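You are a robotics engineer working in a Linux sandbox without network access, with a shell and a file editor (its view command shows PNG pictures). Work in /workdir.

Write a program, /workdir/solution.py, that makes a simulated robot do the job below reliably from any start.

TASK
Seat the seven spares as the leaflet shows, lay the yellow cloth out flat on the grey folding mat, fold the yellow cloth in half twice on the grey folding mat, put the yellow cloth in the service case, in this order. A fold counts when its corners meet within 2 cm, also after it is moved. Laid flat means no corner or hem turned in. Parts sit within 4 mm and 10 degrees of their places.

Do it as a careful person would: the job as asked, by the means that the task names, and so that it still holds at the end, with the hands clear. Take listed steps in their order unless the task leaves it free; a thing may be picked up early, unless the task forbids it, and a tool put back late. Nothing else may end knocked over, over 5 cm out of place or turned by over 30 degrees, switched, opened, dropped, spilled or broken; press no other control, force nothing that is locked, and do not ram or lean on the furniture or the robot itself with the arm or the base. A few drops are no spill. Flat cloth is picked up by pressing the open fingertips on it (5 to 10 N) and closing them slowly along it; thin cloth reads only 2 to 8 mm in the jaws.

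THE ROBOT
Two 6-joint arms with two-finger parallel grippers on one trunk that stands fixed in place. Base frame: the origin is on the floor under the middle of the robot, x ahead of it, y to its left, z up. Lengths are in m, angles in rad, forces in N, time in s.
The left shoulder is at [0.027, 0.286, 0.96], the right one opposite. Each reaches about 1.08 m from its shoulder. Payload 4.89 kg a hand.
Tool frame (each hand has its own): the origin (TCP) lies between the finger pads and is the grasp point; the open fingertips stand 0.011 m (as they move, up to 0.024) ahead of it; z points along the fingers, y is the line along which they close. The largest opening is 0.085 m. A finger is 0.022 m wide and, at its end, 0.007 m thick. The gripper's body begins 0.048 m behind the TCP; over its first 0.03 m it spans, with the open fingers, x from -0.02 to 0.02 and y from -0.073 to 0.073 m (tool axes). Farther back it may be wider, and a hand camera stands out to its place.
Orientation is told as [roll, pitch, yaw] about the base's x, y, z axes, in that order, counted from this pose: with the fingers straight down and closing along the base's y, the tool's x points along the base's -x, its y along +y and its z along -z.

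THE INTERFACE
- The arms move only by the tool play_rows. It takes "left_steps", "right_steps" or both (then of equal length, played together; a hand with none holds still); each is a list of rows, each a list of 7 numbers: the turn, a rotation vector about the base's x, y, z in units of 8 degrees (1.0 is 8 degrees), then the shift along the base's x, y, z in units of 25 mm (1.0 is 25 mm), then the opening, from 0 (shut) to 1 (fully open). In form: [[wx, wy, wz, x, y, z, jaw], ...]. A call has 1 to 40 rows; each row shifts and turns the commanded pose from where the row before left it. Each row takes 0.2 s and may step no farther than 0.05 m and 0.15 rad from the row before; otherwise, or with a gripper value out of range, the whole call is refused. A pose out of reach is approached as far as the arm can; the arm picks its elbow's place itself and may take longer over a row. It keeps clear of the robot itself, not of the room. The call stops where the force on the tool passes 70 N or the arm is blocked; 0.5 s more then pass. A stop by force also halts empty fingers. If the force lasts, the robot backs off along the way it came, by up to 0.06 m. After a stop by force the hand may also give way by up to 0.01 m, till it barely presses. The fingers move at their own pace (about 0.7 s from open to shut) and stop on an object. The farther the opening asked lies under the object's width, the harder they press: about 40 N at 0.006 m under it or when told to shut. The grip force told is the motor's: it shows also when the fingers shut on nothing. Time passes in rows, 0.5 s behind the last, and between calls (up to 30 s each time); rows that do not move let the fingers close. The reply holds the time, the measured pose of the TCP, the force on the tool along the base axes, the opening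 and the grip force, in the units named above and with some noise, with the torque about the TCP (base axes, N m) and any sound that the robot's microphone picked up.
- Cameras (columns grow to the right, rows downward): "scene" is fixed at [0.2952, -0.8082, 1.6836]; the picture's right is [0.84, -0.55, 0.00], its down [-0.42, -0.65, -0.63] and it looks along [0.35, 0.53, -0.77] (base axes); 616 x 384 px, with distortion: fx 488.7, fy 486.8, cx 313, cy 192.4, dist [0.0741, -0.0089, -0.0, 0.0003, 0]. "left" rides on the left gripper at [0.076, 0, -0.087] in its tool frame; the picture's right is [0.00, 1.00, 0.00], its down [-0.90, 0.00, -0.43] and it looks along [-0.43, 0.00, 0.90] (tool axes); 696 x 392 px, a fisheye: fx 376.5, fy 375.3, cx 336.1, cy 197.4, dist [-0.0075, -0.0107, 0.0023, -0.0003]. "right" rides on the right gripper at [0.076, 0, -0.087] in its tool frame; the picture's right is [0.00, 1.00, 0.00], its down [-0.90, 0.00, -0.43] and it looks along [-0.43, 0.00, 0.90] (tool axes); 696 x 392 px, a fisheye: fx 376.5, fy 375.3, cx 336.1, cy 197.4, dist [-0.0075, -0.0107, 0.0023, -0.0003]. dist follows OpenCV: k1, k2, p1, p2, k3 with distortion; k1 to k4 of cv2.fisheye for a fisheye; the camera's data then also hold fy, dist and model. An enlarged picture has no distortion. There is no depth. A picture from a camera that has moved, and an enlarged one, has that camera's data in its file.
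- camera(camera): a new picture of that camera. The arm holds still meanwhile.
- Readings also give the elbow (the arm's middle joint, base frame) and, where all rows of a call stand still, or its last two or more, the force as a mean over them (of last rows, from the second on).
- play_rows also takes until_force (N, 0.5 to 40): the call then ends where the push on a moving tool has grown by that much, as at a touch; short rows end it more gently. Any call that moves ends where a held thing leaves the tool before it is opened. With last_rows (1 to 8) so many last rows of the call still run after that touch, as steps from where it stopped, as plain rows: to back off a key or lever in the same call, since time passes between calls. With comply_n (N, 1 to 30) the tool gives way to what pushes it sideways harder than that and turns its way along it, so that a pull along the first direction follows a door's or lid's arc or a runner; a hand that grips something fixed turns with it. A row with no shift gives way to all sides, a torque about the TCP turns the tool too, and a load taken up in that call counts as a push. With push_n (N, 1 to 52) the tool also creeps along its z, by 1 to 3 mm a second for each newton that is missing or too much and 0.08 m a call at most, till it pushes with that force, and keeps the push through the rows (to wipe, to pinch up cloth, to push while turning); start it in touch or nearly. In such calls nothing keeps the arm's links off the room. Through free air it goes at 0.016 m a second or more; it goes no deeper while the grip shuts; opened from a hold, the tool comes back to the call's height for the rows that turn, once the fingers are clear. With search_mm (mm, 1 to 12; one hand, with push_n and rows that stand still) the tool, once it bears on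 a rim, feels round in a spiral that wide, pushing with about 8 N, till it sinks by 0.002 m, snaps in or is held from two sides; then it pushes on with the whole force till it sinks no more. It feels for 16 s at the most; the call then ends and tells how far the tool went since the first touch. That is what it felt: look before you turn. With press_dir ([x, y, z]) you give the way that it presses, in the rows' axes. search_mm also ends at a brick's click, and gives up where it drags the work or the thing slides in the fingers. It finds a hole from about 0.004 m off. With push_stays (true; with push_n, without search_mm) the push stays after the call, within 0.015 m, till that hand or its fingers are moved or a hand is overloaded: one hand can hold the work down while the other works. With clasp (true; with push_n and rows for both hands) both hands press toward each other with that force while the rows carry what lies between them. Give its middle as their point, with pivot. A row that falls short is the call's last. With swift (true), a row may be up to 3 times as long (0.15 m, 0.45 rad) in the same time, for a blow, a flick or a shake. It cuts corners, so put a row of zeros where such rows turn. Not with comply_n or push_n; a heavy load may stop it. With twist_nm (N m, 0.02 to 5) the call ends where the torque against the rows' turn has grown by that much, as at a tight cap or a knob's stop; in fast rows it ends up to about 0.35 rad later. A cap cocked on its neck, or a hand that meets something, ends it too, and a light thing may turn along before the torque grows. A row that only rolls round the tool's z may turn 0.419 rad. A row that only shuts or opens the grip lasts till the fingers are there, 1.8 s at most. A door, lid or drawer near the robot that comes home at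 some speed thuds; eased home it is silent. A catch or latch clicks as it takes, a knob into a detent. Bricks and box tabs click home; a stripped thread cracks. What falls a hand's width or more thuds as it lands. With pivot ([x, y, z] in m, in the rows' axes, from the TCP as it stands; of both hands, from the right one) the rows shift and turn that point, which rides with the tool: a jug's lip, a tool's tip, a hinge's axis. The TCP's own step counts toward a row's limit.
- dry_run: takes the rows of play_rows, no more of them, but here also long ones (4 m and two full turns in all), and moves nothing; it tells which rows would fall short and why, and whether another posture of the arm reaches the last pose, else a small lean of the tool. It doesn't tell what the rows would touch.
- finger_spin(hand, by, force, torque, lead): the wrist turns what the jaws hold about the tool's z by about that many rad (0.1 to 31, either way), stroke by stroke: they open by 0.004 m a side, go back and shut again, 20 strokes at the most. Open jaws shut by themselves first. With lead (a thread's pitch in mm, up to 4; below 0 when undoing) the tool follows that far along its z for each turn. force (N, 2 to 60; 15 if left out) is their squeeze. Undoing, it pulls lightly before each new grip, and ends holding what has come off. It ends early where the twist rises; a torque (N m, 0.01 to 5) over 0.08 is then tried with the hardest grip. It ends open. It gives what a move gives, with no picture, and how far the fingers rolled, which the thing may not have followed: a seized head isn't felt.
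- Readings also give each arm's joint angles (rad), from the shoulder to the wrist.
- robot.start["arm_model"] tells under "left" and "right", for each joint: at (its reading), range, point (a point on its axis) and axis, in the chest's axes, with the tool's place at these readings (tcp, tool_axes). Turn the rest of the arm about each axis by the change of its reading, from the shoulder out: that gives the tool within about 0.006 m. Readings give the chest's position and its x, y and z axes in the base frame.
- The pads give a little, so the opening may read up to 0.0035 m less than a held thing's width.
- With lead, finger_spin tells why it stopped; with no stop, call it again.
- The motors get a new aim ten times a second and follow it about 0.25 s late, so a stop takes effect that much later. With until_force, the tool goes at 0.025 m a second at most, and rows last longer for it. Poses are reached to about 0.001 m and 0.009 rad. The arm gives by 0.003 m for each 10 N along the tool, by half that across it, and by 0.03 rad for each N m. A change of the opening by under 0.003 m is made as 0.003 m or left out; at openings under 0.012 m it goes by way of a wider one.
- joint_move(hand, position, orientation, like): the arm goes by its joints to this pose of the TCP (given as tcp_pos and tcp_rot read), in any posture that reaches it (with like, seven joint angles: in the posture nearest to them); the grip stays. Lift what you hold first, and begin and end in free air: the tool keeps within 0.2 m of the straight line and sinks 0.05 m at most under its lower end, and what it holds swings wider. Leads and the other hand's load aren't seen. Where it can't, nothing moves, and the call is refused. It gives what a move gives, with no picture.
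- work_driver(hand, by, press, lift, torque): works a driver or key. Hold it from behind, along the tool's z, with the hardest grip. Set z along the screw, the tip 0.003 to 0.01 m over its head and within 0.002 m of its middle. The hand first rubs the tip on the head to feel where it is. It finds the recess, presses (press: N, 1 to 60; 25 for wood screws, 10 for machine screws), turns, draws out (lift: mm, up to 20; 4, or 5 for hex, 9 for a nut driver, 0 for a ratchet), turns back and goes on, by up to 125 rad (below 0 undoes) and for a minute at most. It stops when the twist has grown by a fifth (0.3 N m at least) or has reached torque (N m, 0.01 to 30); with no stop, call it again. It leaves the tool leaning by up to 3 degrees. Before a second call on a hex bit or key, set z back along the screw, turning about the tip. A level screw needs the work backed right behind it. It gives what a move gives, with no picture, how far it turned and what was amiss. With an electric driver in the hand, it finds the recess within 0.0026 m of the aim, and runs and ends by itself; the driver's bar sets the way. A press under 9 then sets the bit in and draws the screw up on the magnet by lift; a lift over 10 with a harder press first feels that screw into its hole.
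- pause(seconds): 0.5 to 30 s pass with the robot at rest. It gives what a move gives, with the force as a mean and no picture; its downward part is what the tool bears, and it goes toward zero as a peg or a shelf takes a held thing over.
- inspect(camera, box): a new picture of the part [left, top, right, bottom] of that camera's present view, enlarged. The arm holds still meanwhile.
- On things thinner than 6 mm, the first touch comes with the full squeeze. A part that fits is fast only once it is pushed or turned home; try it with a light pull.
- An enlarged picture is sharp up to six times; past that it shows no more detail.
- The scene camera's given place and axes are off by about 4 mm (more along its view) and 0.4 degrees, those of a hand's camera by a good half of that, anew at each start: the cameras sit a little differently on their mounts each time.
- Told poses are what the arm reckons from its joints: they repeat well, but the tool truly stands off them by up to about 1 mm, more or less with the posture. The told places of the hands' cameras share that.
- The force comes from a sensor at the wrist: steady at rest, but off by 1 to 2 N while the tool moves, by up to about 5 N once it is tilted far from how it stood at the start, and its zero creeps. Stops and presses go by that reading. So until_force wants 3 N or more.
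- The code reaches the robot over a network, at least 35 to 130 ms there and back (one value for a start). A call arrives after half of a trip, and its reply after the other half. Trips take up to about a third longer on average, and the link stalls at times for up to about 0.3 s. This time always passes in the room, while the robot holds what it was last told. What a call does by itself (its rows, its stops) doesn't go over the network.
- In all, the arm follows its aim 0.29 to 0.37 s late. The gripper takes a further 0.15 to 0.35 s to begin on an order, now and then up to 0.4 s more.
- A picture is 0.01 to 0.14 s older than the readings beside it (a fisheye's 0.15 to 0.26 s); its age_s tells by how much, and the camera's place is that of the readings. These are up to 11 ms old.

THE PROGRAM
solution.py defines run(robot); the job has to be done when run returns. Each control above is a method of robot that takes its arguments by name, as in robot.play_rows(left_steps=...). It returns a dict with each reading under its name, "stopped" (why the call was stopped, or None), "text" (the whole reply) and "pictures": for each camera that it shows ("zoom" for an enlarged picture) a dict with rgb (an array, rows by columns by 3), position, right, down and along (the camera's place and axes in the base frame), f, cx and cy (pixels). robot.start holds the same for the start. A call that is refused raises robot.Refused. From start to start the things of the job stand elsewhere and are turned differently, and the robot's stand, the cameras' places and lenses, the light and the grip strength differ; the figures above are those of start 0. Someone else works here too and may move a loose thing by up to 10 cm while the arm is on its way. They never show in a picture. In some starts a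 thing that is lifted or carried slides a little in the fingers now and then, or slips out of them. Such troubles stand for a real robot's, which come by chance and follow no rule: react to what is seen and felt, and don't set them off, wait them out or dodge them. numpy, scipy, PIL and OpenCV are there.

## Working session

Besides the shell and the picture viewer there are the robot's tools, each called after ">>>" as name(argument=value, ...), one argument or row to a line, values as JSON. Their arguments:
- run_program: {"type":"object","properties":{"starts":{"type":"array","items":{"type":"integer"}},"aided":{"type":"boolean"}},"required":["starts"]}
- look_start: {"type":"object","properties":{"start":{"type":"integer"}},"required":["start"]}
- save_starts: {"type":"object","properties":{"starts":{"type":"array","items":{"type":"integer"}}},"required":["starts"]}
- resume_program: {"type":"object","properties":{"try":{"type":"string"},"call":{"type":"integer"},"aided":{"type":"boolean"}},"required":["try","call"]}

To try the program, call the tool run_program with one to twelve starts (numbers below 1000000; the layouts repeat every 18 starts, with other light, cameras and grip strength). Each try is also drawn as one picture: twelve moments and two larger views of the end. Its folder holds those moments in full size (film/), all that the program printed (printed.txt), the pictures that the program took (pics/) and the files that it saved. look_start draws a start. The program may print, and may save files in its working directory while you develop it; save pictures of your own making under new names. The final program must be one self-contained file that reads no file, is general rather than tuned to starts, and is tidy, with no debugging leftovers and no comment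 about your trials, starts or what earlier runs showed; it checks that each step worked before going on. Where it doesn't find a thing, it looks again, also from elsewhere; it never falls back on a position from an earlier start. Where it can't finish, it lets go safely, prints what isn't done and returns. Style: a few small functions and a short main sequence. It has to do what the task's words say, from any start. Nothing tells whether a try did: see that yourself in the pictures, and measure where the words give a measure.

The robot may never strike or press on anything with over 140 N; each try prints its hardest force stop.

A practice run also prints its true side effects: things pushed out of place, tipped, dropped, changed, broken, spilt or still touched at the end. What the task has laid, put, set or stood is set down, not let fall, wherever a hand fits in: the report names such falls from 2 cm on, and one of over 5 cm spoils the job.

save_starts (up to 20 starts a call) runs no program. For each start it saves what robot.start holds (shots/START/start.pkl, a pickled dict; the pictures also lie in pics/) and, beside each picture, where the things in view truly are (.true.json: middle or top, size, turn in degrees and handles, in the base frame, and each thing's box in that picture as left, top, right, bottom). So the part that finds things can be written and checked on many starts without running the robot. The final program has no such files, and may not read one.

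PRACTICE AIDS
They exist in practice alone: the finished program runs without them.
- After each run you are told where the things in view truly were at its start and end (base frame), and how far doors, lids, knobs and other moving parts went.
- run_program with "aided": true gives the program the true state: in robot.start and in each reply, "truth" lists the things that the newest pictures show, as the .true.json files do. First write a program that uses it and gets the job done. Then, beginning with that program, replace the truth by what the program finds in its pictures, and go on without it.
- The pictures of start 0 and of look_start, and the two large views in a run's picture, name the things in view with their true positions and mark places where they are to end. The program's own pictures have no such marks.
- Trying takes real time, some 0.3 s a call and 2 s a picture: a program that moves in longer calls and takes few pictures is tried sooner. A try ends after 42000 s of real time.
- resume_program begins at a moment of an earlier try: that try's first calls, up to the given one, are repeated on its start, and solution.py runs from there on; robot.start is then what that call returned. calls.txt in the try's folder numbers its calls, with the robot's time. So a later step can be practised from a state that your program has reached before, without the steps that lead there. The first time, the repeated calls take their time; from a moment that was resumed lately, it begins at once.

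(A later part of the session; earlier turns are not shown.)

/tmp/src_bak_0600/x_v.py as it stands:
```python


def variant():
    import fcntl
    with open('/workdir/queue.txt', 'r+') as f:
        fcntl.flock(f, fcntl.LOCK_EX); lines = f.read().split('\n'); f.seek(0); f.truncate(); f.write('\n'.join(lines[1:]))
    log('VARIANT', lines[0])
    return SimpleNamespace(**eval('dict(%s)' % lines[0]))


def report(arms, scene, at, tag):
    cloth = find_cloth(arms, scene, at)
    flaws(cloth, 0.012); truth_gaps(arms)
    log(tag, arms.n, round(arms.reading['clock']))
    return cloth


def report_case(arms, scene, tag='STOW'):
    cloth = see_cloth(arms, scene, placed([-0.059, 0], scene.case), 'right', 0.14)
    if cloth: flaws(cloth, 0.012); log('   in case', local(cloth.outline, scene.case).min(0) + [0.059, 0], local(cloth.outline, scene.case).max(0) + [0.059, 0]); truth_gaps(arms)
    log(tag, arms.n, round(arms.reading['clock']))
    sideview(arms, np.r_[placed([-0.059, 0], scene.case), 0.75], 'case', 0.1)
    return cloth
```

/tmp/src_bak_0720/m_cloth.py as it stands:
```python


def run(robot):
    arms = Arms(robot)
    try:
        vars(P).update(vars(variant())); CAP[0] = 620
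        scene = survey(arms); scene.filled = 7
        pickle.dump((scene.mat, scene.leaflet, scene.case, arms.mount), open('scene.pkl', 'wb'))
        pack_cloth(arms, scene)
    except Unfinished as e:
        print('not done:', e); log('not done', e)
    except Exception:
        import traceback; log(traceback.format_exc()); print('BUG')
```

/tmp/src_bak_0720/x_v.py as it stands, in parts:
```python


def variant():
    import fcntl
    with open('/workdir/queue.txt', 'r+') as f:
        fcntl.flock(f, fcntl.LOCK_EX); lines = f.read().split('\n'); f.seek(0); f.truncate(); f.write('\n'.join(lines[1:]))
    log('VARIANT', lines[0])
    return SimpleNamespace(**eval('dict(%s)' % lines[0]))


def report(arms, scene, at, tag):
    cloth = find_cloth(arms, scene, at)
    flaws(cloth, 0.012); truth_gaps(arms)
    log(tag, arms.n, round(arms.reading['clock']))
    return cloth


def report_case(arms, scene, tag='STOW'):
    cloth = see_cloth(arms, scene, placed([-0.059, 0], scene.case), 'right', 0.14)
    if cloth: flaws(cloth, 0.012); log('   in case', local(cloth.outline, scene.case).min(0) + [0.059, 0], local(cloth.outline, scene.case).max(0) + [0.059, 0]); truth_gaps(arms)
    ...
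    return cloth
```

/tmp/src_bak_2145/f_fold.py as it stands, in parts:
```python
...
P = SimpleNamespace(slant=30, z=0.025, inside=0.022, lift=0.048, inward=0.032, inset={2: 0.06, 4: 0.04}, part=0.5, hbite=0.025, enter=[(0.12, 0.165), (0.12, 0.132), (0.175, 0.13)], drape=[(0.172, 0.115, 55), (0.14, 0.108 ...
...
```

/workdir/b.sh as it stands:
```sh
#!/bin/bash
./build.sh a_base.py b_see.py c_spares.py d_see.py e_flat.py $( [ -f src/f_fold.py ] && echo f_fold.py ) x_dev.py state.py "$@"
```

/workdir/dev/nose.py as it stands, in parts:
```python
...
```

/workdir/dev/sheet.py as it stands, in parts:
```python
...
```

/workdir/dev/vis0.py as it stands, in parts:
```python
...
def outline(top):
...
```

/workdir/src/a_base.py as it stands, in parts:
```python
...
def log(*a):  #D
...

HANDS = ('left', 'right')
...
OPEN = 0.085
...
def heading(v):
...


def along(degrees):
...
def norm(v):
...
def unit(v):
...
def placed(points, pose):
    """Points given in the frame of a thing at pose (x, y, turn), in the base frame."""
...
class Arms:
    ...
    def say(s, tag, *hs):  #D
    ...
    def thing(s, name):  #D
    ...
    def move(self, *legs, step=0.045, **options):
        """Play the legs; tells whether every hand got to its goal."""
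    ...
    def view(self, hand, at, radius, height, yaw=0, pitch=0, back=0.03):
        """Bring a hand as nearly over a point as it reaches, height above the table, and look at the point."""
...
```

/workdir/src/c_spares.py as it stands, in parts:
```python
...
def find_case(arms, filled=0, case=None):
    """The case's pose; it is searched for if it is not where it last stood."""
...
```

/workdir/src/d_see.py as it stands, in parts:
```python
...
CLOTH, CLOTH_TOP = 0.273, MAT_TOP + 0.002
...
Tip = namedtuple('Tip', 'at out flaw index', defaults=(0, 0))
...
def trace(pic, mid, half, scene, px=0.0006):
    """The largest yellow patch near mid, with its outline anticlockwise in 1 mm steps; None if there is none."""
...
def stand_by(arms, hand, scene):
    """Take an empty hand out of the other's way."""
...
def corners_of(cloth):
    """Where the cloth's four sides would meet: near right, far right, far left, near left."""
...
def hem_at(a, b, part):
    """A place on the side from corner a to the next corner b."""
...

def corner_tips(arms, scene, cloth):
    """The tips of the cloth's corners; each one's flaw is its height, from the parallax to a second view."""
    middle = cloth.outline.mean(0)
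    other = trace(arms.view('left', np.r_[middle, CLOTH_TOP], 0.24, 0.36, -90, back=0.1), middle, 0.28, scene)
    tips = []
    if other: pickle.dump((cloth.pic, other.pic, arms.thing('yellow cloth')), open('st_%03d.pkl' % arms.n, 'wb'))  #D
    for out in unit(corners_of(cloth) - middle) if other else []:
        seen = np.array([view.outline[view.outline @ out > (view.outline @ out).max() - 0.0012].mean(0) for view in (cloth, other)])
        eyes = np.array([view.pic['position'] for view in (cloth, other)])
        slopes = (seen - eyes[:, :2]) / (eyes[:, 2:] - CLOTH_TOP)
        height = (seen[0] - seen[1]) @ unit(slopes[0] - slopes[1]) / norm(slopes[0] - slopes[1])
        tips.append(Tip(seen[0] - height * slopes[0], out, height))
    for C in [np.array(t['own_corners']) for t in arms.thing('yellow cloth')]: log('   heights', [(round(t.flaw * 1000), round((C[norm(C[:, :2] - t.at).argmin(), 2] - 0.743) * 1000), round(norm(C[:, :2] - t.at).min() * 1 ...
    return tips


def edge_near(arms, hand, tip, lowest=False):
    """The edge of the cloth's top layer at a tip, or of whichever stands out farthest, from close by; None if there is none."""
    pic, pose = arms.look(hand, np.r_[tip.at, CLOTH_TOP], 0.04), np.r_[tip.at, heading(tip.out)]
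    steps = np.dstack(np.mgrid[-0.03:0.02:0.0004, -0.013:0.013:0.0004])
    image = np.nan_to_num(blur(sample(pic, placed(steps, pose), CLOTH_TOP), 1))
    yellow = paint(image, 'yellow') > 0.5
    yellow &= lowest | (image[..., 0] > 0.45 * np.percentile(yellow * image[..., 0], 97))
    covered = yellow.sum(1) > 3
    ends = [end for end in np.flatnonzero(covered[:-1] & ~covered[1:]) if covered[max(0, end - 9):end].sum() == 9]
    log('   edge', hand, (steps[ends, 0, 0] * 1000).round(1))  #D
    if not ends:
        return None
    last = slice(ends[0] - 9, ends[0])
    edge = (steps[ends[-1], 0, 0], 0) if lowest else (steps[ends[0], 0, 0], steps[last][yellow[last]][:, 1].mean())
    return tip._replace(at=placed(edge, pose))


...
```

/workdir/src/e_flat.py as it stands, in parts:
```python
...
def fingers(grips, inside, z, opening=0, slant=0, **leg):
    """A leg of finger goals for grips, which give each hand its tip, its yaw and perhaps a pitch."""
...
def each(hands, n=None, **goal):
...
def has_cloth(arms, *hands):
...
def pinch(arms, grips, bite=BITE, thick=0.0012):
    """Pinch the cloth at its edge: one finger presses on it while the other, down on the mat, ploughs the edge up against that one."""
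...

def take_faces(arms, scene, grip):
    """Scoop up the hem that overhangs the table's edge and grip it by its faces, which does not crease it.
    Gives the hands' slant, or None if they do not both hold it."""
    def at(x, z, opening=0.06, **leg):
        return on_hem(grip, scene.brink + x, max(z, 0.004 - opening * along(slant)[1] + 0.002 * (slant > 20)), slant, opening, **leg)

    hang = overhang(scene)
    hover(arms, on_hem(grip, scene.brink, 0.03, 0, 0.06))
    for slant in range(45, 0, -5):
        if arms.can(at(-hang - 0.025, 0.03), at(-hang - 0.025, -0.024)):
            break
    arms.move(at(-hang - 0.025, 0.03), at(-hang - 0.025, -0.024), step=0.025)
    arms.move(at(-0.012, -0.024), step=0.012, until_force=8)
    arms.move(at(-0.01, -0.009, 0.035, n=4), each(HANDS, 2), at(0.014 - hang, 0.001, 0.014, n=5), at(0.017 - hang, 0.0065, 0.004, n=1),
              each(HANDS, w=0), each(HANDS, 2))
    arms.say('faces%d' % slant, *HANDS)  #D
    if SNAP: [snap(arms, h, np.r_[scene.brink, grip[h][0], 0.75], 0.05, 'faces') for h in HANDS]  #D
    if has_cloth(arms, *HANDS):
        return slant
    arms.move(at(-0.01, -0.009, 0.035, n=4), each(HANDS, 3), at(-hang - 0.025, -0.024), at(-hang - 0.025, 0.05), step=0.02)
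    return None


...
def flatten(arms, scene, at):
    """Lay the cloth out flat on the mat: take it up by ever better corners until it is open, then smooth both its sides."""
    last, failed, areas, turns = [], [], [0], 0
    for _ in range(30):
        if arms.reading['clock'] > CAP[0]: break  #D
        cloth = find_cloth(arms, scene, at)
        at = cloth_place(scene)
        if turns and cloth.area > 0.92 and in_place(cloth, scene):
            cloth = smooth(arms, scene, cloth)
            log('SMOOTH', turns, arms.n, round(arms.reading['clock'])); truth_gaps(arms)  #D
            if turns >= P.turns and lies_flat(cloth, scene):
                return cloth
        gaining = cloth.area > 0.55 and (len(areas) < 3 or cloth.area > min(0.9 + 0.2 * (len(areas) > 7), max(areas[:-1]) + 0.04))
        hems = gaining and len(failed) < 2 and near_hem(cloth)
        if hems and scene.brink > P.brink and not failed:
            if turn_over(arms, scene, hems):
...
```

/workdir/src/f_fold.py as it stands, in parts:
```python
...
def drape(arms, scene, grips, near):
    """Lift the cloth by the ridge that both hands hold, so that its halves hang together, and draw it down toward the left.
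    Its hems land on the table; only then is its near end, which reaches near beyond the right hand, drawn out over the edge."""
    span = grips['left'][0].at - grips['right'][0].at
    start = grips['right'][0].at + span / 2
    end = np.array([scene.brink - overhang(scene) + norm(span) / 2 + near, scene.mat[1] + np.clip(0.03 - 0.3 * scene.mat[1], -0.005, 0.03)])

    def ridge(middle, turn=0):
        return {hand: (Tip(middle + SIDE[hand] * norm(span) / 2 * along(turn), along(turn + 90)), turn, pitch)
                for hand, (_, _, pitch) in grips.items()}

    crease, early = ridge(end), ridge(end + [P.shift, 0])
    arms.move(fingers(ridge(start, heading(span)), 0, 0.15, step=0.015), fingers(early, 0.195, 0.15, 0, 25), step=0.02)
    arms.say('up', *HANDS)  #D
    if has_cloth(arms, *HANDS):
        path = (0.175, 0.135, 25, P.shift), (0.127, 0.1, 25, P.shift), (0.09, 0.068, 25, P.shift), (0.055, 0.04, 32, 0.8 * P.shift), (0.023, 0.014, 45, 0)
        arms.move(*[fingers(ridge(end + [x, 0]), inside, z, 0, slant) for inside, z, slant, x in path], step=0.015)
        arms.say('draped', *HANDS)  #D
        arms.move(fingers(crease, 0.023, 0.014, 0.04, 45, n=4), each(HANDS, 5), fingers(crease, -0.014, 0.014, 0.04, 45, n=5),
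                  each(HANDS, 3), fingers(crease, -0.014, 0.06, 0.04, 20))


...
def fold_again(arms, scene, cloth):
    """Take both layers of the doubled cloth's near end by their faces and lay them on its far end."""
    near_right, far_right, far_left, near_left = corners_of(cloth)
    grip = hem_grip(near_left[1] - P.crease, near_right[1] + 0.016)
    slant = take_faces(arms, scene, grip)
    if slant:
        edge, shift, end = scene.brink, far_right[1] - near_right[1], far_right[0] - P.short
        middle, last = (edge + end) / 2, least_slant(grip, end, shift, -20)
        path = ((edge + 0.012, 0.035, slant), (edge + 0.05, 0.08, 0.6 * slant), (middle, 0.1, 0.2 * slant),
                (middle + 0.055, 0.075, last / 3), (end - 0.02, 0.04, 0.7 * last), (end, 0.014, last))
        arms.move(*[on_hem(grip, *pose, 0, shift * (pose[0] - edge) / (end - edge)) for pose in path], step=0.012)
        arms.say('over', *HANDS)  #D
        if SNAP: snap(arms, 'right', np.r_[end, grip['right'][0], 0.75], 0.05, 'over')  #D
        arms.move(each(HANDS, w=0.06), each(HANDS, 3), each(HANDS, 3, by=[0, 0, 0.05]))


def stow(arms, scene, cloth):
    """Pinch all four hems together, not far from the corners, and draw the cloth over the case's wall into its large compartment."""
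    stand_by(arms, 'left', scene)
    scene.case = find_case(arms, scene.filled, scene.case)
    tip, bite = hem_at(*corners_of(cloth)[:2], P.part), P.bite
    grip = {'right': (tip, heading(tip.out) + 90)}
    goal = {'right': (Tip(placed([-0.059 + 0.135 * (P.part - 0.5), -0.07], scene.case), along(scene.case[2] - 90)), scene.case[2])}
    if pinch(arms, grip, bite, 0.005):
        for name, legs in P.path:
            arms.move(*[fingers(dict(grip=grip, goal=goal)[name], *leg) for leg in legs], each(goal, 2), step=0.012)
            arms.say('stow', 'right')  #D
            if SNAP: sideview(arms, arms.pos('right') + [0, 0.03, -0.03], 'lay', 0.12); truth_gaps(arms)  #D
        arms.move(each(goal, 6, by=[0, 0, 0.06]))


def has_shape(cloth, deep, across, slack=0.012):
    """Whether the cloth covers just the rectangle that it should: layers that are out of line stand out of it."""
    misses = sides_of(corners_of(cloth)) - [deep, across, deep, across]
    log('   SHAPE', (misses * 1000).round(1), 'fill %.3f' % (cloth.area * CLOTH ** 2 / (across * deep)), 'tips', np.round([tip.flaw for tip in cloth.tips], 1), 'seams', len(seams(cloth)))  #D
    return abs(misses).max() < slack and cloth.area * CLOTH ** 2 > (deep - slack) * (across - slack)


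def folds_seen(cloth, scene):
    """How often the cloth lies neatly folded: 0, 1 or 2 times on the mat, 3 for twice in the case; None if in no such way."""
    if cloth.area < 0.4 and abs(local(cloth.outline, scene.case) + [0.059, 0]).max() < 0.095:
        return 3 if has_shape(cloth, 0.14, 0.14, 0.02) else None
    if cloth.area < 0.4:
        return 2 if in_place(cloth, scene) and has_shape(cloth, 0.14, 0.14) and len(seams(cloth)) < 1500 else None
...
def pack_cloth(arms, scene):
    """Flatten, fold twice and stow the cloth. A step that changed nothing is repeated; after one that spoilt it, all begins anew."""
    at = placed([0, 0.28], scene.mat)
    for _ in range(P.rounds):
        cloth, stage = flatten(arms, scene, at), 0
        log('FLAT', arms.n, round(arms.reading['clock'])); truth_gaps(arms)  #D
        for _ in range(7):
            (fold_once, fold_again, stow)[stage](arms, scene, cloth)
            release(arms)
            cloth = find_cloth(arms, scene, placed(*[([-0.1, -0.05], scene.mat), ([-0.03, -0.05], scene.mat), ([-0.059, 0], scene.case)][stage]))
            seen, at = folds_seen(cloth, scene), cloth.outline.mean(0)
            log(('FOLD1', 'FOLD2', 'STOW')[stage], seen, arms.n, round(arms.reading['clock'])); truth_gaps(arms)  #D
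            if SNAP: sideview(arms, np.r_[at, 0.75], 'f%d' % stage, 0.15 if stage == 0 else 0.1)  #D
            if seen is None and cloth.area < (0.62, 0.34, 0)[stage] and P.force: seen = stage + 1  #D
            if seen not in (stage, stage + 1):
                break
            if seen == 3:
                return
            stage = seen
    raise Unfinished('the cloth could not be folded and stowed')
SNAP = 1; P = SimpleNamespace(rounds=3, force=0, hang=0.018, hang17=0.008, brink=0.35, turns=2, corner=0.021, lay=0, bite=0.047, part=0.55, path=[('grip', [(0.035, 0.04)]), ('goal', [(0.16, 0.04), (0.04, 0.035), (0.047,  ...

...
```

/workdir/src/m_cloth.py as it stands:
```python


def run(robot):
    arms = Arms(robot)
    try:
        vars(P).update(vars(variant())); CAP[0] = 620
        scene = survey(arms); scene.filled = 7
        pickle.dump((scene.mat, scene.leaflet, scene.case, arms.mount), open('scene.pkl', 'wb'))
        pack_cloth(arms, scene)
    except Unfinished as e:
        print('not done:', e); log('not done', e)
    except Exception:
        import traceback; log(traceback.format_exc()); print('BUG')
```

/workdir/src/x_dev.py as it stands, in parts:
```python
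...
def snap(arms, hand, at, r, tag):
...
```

>>> resume_program(
  try="107_start103",
  call=216,
  aided=true,
)

```text
start 103: the program ran to its end; ended at 469 s after 27 calls; force stops 0; side effects: none; picture: runs/141_start103/film.png
truly, at the start (base frame, m): oil bottle middle [0.629, -0.302, 0.782], turned 110.0 degrees; grease pot middle [0.757, -0.445, 0.762], turned -88.0 degrees; filter cartridge middle [0.938, -0.156, 0.764], turned -130.0 degrees; spare relay middle [0.847, -0.306, 0.762], turned -53.0 degrees; shock absorber middle [0.693, -0.402, 0.77], turned -120.0 degrees; suction cup middle [0.921, -0.241, 0.761], turned -131.0 degrees; suction cup middle [0.77, -0.298, 0.761], turned 11.0 degrees; yellow cloth middle [0.667, 0.476, 0.757], its own corners [[0.698, 0.539, 0.741], [0.663, 0.471, 0.741], [0.618, 0.352, 0.748], [0.591, 0.523, 0.741]], 27% lying open; grey folding mat top [0.738, 0.193, 0.742], turned -90.0 degrees; case top [0.661, -0.1, 0.744], turned -90.0 degrees; service case middle [0.72, -0.1, 0.752], turned -90.0 degrees
truly, at the end (base frame, m): oil bottle middle [0.629, -0.302, 0.782], turned 110.0 degrees; grease pot middle [0.757, -0.445, 0.762], turned -88.0 degrees; filter cartridge middle [0.938, -0.156, 0.764], turned -130.0 degrees; spare relay middle [0.847, -0.306, 0.762], turned -53.0 degrees; shock absorber middle [0.693, -0.402, 0.77], turned -120.0 degrees; suction cup middle [0.921, -0.241, 0.761], turned -131.0 degrees; suction cup middle [0.77, -0.298, 0.761], turned 11.0 degrees; yellow cloth middle [0.665, -0.094, 0.749], its own corners [[0.728, -0.026, 0.748], [0.725, -0.028, 0.759], [0.737, -0.043, 0.753], [0.727, -0.027, 0.745]], 26% lying open; grey folding mat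 top [0.738, 0.193, 0.742], turned -90.0 degrees; case top [0.661, -0.1, 0.744], turned -90.0 degrees; service case middle [0.72, -0.1, 0.752], turned -90.0 degrees; yellow plug middle [0.712, 0.864, 0.747], turned -90.0 degrees
```

>>> resume_program(
  try="128_start117",
  call=266,
  aided=true,
)

```text
start 117: the program ran to its end; ended at 540 s after 27 calls; force stops 0; side effects: none; picture: runs/142_start117/film.png
truly, at the start (base frame, m): oil bottle middle [0.596, -0.418, 0.782], turned -74.0 degrees; grease pot middle [0.727, -0.577, 0.762], turned 83.0 degrees; filter cartridge middle [0.535, -0.46, 0.764], turned -36.0 degrees; spare relay middle [0.771, -0.384, 0.762], turned -3.0 degrees; shock absorber middle [0.689, -0.383, 0.77], turned -36.0 degrees; suction cup middle [0.827, -0.437, 0.761], turned 128.0 degrees; suction cup middle [0.541, -0.405, 0.761], turned -92.0 degrees; yellow cloth middle [0.605, 0.3, 0.759], its own corners [[0.655, 0.361, 0.741], [0.65, 0.301, 0.741], [0.519, 0.244, 0.741], [0.649, 0.259, 0.741]], 24% lying open; grey folding mat top [0.688, 0.043, 0.742], turned -90.0 degrees; case top [0.611, -0.25, 0.744], turned -90.0 degrees; service case middle [0.67, -0.25, 0.752], turned -90.0 degrees
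truly, at the end (base frame, m): oil bottle middle [0.596, -0.418, 0.782], turned -74.0 degrees; grease pot middle [0.727, -0.577, 0.762], turned 83.0 degrees; filter cartridge middle [0.535, -0.46, 0.764], turned -36.0 degrees; spare relay middle [0.771, -0.384, 0.762], turned -3.0 degrees; shock absorber middle [0.689, -0.383, 0.77], turned -36.0 degrees; suction cup middle [0.827, -0.437, 0.761], turned 128.0 degrees; suction cup middle [0.541, -0.405, 0.761], turned -92.0 degrees; yellow cloth middle [0.613, -0.259, 0.748], its own corners [[0.679, -0.192, 0.748], [0.674, -0.193, 0.745], [0.681, -0.202, 0.75], [0.677, -0.186, 0.748]], 26% lying open; grey folding mat top [0.688, 0.043, 0.742], turned -90.0 degrees; case top [0.611, -0.25, 0.744], turned -90.0 degrees; service case middle [0.67, -0.25, 0.752], turned -90.0 degrees; yellow plug middle [0.662, 0.714, 0.747], turned -90.0 degrees
```

>>> resume_program(
  try="107_start103",
  call=216,
  aided=true,
)

```text
start 103: the program ran to its end; ended at 476 s after 28 calls; force stops 0; side effects: none; picture: runs/143_start103/film.png
truly, at the start (base frame, m): oil bottle middle [0.629, -0.302, 0.782], turned 110.0 degrees; grease pot middle [0.757, -0.445, 0.762], turned -88.0 degrees; filter cartridge middle [0.938, -0.156, 0.764], turned -130.0 degrees; spare relay middle [0.847, -0.306, 0.762], turned -53.0 degrees; shock absorber middle [0.693, -0.402, 0.77], turned -120.0 degrees; suction cup middle [0.921, -0.241, 0.761], turned -131.0 degrees; suction cup middle [0.77, -0.298, 0.761], turned 11.0 degrees; yellow cloth middle [0.667, 0.476, 0.757], its own corners [[0.698, 0.539, 0.741], [0.663, 0.471, 0.741], [0.618, 0.352, 0.748], [0.591, 0.523, 0.741]], 27% lying open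; grey folding mat top [0.738, 0.193, 0.742], turned -90.0 degrees; case top [0.661, -0.1, 0.744], turned -90.0 degrees; service case middle [0.72, -0.1, 0.752], turned -90.0 degrees
truly, at the end (base frame, m): oil bottle middle [0.629, -0.302, 0.782], turned 110.0 degrees; grease pot middle [0.757, -0.445, 0.762], turned -88.0 degrees; filter cartridge middle [0.938, -0.156, 0.764], turned -130.0 degrees; spare relay middle [0.847, -0.306, 0.762], turned -53.0 degrees; shock absorber middle [0.693, -0.402, 0.77], turned -120.0 degrees; suction cup middle [0.921, -0.241, 0.761], turned -131.0 degrees; suction cup middle [0.77, -0.298, 0.761], turned 11.0 degrees; yellow cloth middle [0.668, -0.099, 0.748], its own corners [[0.733, -0.031, 0.747], [0.731, -0.033, 0.758], [0.743, -0.054, 0.752], [0.733, -0.032, 0.745]], 26% lying open; grey folding mat top [0.738, 0.193, 0.742], turned -90.0 degrees; case top [0.661, -0.1, 0.744], turned -90.0 degrees; service case middle [0.72, -0.1, 0.752], turned -90.0 degrees; yellow plug middle [0.712, 0.864, 0.747], turned -90.0 degrees
```

```bash
cd /workdir; python3 dev/nose.py 140 141 142 143; for r in runs/14[0-3]_*; do grep -E "GAPS" $r/log.txt | tail -1; done; python3 dev/sheet.py 4 400 runs/14[0-3]_*/sv_*_s.jpg
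```

```text
runs/140_start117 VARIANT s=117, op='n', snap=1, bite=0.055, part=0.5, fin=0, z0=0.02
     | t[0 8 0] s[-8 -6 -6] w8.0 | t[ 2 10 -2] s[-7 -6 -6] w4.4 | t[ -7 -1 -16] s[1 1 7] w4.4 | t[-17 -10 -26] s[-7 -4 -6] | t[-17 -10 -25] s[-7 -4 -6]
runs/141_start103 VARIANT s=103, op='n', snap=1, bite=0.055, part=0.5, fin=0, z0=0.02
     | t[ 0 0 -3] s[-1 0 -3] w9.4 | t[ 2 0 -4] s[-1 0 -4] w6.1 | t[ 2 1 -11] s[-1 3 3] w6.1 | t[ 1 -1 -17] s[ 0 2 -9] | t[ 1 -1 -16] s[ -1 2 -10]
runs/142_start117 VARIANT s=117, op='n', snap=1, bite=0.028, part=0.5, fin=0, z0=0.02
     | t[0 8 0] s[-8 -6 -6] w9.1 | t[ 0 8 -1] s[-8 -6 -6] w3.2 | t[ -1 7 -11] s[-6 -7 -2] w3.2 | t[ 1 7 -10] s[-5 -3 -7] | t[ 1 7 -9] s[-5 -3 -7]
runs/143_start103 VARIANT s=103, op='n', snap=1, bite=0.028, part=0.5, fin=0, z0=0.02
     | t[ 0 0 -3] s[-1 0 -3] w2.9 | t[ 1 -1 -10] s[-1 1 -7] w2.9 | t[ 3 3 -16] s[-1 2 3] w2.9 | t[ 1 -1 -22] s[ 0 2 -10] | t[ 1 -1 -22] s[ 0 2 -10]
   GAPS [19, 15, 26, 8, 8, 12] 2d [18, 15, 26, 8, 8, 11] z [6. 2. 7. 7.] 0.25
   GAPS [12, 20, 20, 3, 20, 14] 2d [4, 19, 19, 1, 19, 2] z [ 5. 16. 10.  2.] 0.26
   GAPS [6, 17, 12, 6, 10, 8] 2d [5, 16, 11, 6, 10, 8] z [5. 2. 7. 5.] 0.26
   GAPS [11, 25, 25, 2, 26, 13] 2d [3, 24, 24, 1, 25, 2] z [ 4. 15.  9.  2.] 0.26
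```

View /tmp/a.png

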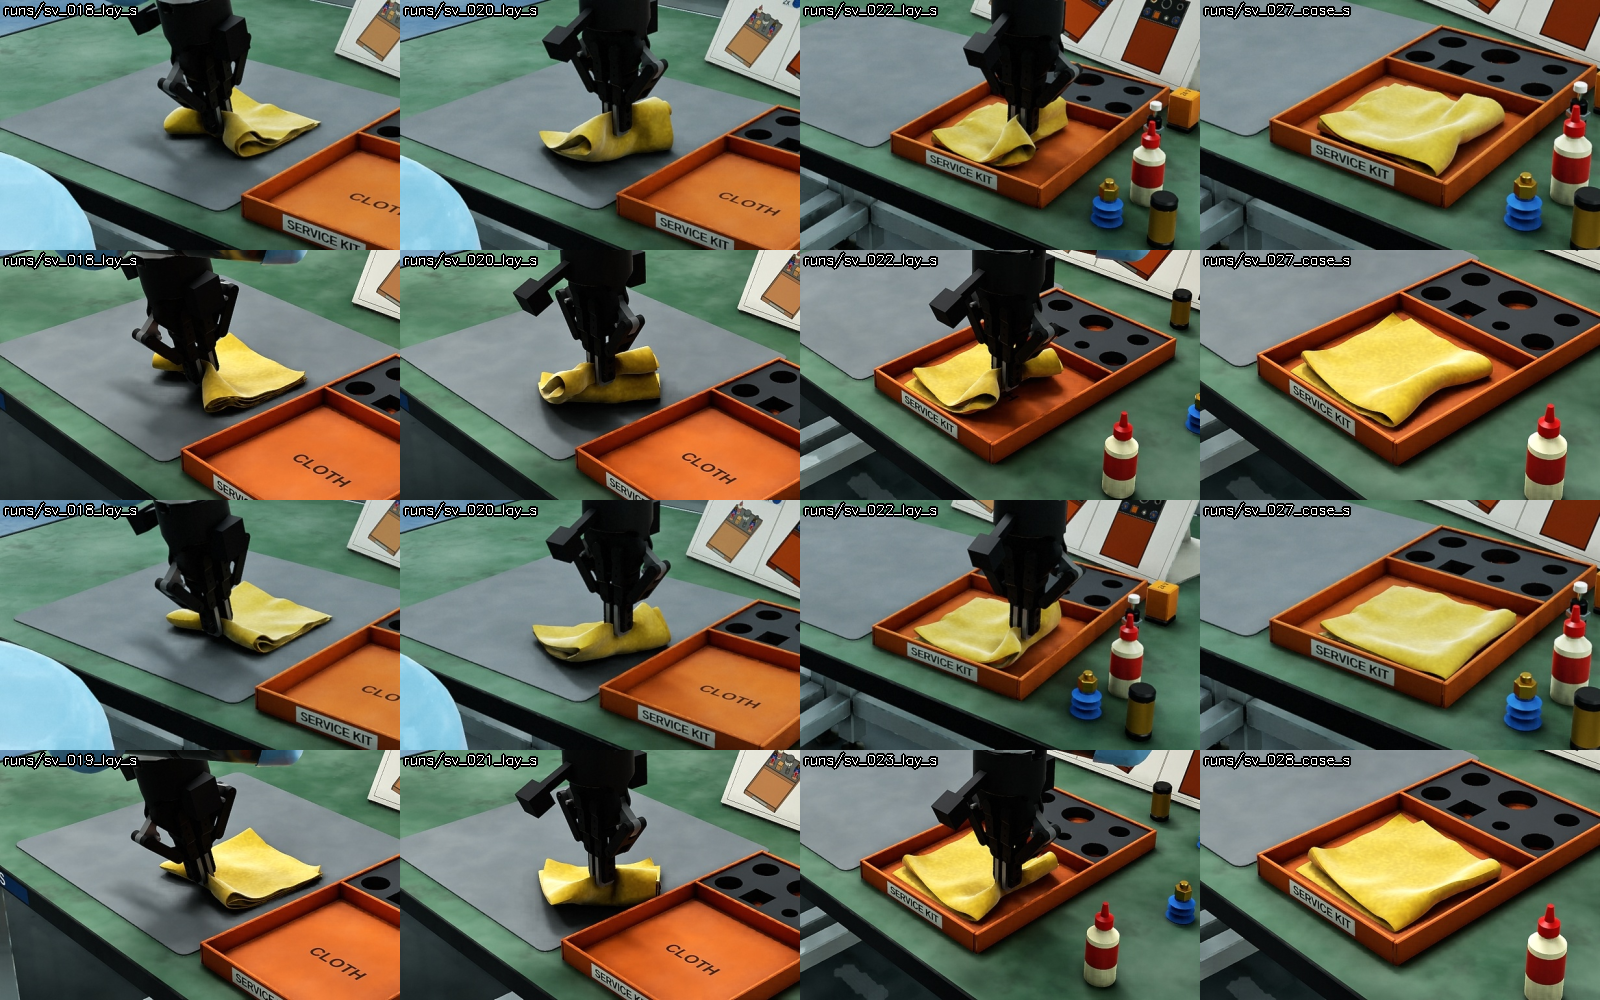

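```bash
cd /workdir; python3 - <<'E'
s=open('src/f_fold.py').read()
a=s.index('def stow('); b=s.index('def has_shape')
s=s[:a]+'''def stow(arms, scene, cloth):
    """Pinch all four hems together, not far from the corners, and draw the cloth over the case's wall into its large compartment."""
    stand_by(arms, 'left', scene)
    scene.case = find_case(arms, scene.filled, scene.case)
    tip, bite = hem_at(*corners_of(cloth)[:2], P.part), P.bite
    grip = {'right': (tip, heading(tip.out) + 90)}
    goal = {'right': (Tip(placed([-0.054, -0.072], scene.case), along(scene.case[2] - 90)), scene.case[2])}
    if pinch(arms, grip, bite, 0.005):
        arms.move(fingers(grip, bite - 0.012, 0.04), fingers(goal, 0.16, 0.04), fingers(goal, bite - 0.007, 0.035), step=0.012)
        arms.say('stowed', 'right')  #D
        arms.move(fingers(goal, bite, 0.014, 0, P.lean, n=4), each(goal, 2), fingers(goal, bite - 0.02, 0.014, 0.04, P.lean, n=4), each(goal, 4),
                  each(goal, 6, by=[0, 0, 0.06]))


def open_corner(arms, scene, cloth):
    """The topmost of the twice folded cloth's corners, from a second and slanting view; its flaw is its height."""
    corner, middle = corners_of(cloth)[1], cloth.outline.mean(0)
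    out = unit(corner - middle)
    stand_by(arms, 'left', scene)
    other = trace(arms.view('right', np.r_[corner, CLOTH_TOP], 0.1, 0.13, heading(out), 27, back=0.07), middle, 0.14, scene)
    if other: pickle.dump((cloth.pic, other.pic, arms.thing('yellow cloth')), open('oc_%03d.pkl' % arms.n, 'wb'))  #D
    tip = other and raised_tip((cloth, other), out)
    log('   OPEN CORNER', tip and round(tip.flaw * 1000))  #D
    return tip


'''+s[b:]
s=s.replace("part=0.55, path=[('grip', [(0.035, 0.04)]), ('goal', [(0.16, 0.04), (0.04, 0.035), (0.047, 0.014)]), ('goal', [(0.027, 0.014, 0.04)])],","part=0.54, lean=0, steep=60,")
s=s.replace("    slant = take_faces(arms, scene, grip)\n    if slant:\n        edge, shift","    slant = take_faces(arms, scene, grip, 0.005)\n    if slant:\n        edge, shift")
s=s.replace("            log(('FOLD1', 'FOLD2', 'STOW')","            if stage and cloth.area < 0.4: open_corner(arms, scene, cloth)  #D\n            log(('FOLD1', 'FOLD2', 'STOW')")
s=s.replace("rounds=3,","rounds=6,")
open('src/f_fold.py','w').write(s)

s=open('src/d_see.py').read()
a=s.index('def corner_tips('); b=s.index('def edge_near')
s=s[:a]+'''def raised_tip(views, out):
    """The tip that stands out farthest that way in two views of the cloth; its flaw is its height, from the parallax."""
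    seen = np.array([view.outline[view.outline @ out > (view.outline @ out).max() - 0.0012].mean(0) for view in views])
    eyes = np.array([view.pic['position'] for view in views])
    slopes = (seen - eyes[:, :2]) / (eyes[:, 2:] - CLOTH_TOP)
    height = (seen[0] - seen[1]) @ unit(slopes[0] - slopes[1]) / norm(slopes[0] - slopes[1])
    return Tip(seen[0] - height * slopes[0], out, height)


def corner_tips(arms, scene, cloth):
    """The tips of the open cloth's corners, each with its height."""
    middle = cloth.outline.mean(0)
    other = trace(arms.view('left', np.r_[middle, CLOTH_TOP], 0.24, 0.36, -90, back=0.1), middle, 0.28, scene)
    if other: pickle.dump((cloth.pic, other.pic, arms.thing('yellow cloth')), open('st_%03d.pkl' % arms.n, 'wb'))  #D
    tips = [raised_tip((cloth, other), out) for out in unit(corners_of(cloth) - middle)] if other else []
    for C in [np.array(t['own_corners']) for t in arms.thing('yellow cloth')]: log('   heights', [(round(t.flaw * 1000), round((C[norm(C[:, :2] - t.at).argmin(), 2] - 0.743) * 1000), round(norm(C[:, :2] - t.at).min() * 1000)) for t in tips])  #D
    return tips


'''+s[b:]
open('src/d_see.py','w').write(s)

s=open('src/e_flat.py').read()
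s=s.replace("def take_faces(arms, scene, grip):","def take_faces(arms, scene, grip, thickest=0.02):")
s=s.replace("for slant in range(45, 0, -5):","for slant in range(P.steep, 0, -5):")
s=s.replace("""    if has_cloth(arms, *HANDS):
        return slant
""","""    if has_cloth(arms, *HANDS) and max(map(arms.width, HANDS)) < thickest:
        return slant
""")
s=s.replace("if turns and cloth.area > 0.92 and","if turns and cloth.area > 0.86 and")
s=s.replace("for _ in range(30):","for _ in range(60):")
s=s.replace("    if SNAP: [snap(arms, h, np.r_[scene.brink, grip[h][0], 0.75], 0.05, 'faces') for h in HANDS]  #D","    if SNAP and thickest < 0.01: [snap(arms, h, np.r_[scene.brink, grip[h][0], 0.75], 0.05, 'faces') for h in HANDS]  #D")
open('src/e_flat.py','w').write(s)
E
grep -n "def off_limits" -A14 src/*.py; sed -n 1,60p src/b_see.py
```

```text
src/c_spares.py:140:def off_limits(places, scene):
src/c_spares.py-141-    """Where no loose spare can be: the leaflet, which has pictures of them, and the pockets already filled."""
src/c_spares.py-142-    x, y = np.moveaxis(local(places, scene.leaflet), -1, 0)
src/c_spares.py-143-    filled = [norm(places - pocket(k, scene.case)[:2]) < 0.012 for k in range(scene.filled)]
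src/c_spares.py-144-    return np.any([(x > -0.008) & (abs(y) < 0.228 + np.clip(x, 0, 0.06)), *filled], 0)
src/c_spares.py-145-
src/c_spares.py-146-
src/c_spares.py-147-def turns_of(name, state, step):
src/c_spares.py-148-    return np.arange(0, 360 if state == 'lying' else 90 if name == 'relay' else 1, step)
src/c_spares.py-149-
src/c_spares.py-150-
src/c_spares.py-151-def spot_spares(arms, scene, mid, names, fallen=False):
src/c_spares.py-152-    """Likely places of the named spares, best first, from three views round mid; fallen also seeks toppled ones."""
src/c_spares.py-153-    pics = [arms.view('right', np.r_[mid + [dx, dy], TABLE], 0.27, 0.38, yaw, 5)
src/c_spares.py-154-            for dx, dy, yaw in ((0.04, 0.05, 55), (-0.04, 0, 0), (0.04, -0.02, -55))]


# ---------------------------------------------------------------- pictures

def trued(pic, mount):
    """The picture with its camera's place and axes corrected by mount (a turn and a shift)."""
    frame = np.array([pic['right'], pic['down'], pic['along']]).T
    right, down, ahead = (frame @ Rotation.from_rotvec(mount[:3]).as_matrix()).T
    return dict(pic, right=right, down=down, along=ahead, position=pic['position'] + frame @ mount[3:])


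def project(pic, points):
    frame = np.array([pic['right'], pic['down'], pic['along']]).T
    x, y, z = np.moveaxis((np.asarray(points, float) - pic['position']) @ frame, -1, 0)
    if pic.get('model') == 'fisheye':
        r = np.hypot(x, y) + 1e-12
        angle = np.arctan2(r, z)
        scale = angle * np.polyval([*pic['dist'][::-1], 1], angle ** 2) / r
    else:
        scale = 1 / np.maximum(z, 1e-6)
    return np.stack([pic['cx'] + pic['f'] * x * scale, pic['cy'] + pic.get('fy', pic['f']) * y * scale], -1)


def unproject(pic, pixel, z):
    """Where the ray through a pixel of an enlarged picture meets height z."""
    ray = (pixel - [pic['cx'], pic['cy']]) / pic['f'] @ np.array([pic['right'], pic['down']]) + pic['along']
    return pic['position'] + ray * (z - pic['position'][2]) / ray[2]


def sample(pic, places, z):
    """The colours at a grid of places (x, y) at height z, NaN where unseen."""
    u, v = np.moveaxis(project(pic, np.dstack([places, np.full(places.shape[:2], z)])), -1, 0).astype(np.float32)
    return cv2.remap(pic['rgb'].astype(np.float32), u, v, cv2.INTER_LINEAR, borderValue=(np.nan,) * 3)


def grid(mid, half, px):
    """Places px apart round mid: rows along x, columns along y."""
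    n = round(half / px)
    return mid[:2] + np.dstack(np.mgrid[-n:n + 1, -n:n + 1]) * px


def blur(image, sigma):
    return cv2.GaussianBlur(image, (0, 0), sigma)


def paint(image, colour):
    """How surely each pixel has a colour, from 0 to 1."""
    red, green, blue = np.moveaxis(np.log(image + 12), -1, 0)
    a, b = red - green, blue - green
    grey = (0.2 - abs(a), 0.2 - abs(b), (a + b) / 2 + 0.13)
    margins = {'green': (-0.05 - a, -0.04 - b, a + 0.7), 'red': (a - 1.1,), 'blue': (-0.5 - a, b - 0.05),
               'orange': (a - 0.08, 1 - a, -0.35 - b), 'brown': (a - 0.05, -0.25 - b),
               'amber': (a - 0.05, 0.6 - a, -0.85 - b), 'yellow': (a + 0.02, 0.45 - a, -0.6 - b),
               'pale': (0.18 - abs(a), b + 0.45, green - 5), 'grey': grey, 'dark': (*grey, 5.2 - green),
               'white': ((green - 5.22) / 6, 0.25 - abs(a)), 'black': ((4.5 - np.maximum(red, green)) / 18,)}[colour]
    return np.nan_to_num(np.clip(0.5 + 12 * np.min(margins, 0), 0, 1))


def edges(image):
    """Edge directions as complex numbers of twice their angle, about 1 long on a clear edge."""
```

```bash
cd /workdir; sed -i 's/CAP\[0\] = 620/CAP[0] = 750/' src/m_cloth.py; ./b.sh x_v.py m_cloth.py; for i in $(seq 12); do echo "v=0"; done > queue.txt
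```

```text
1720 solution.py
```

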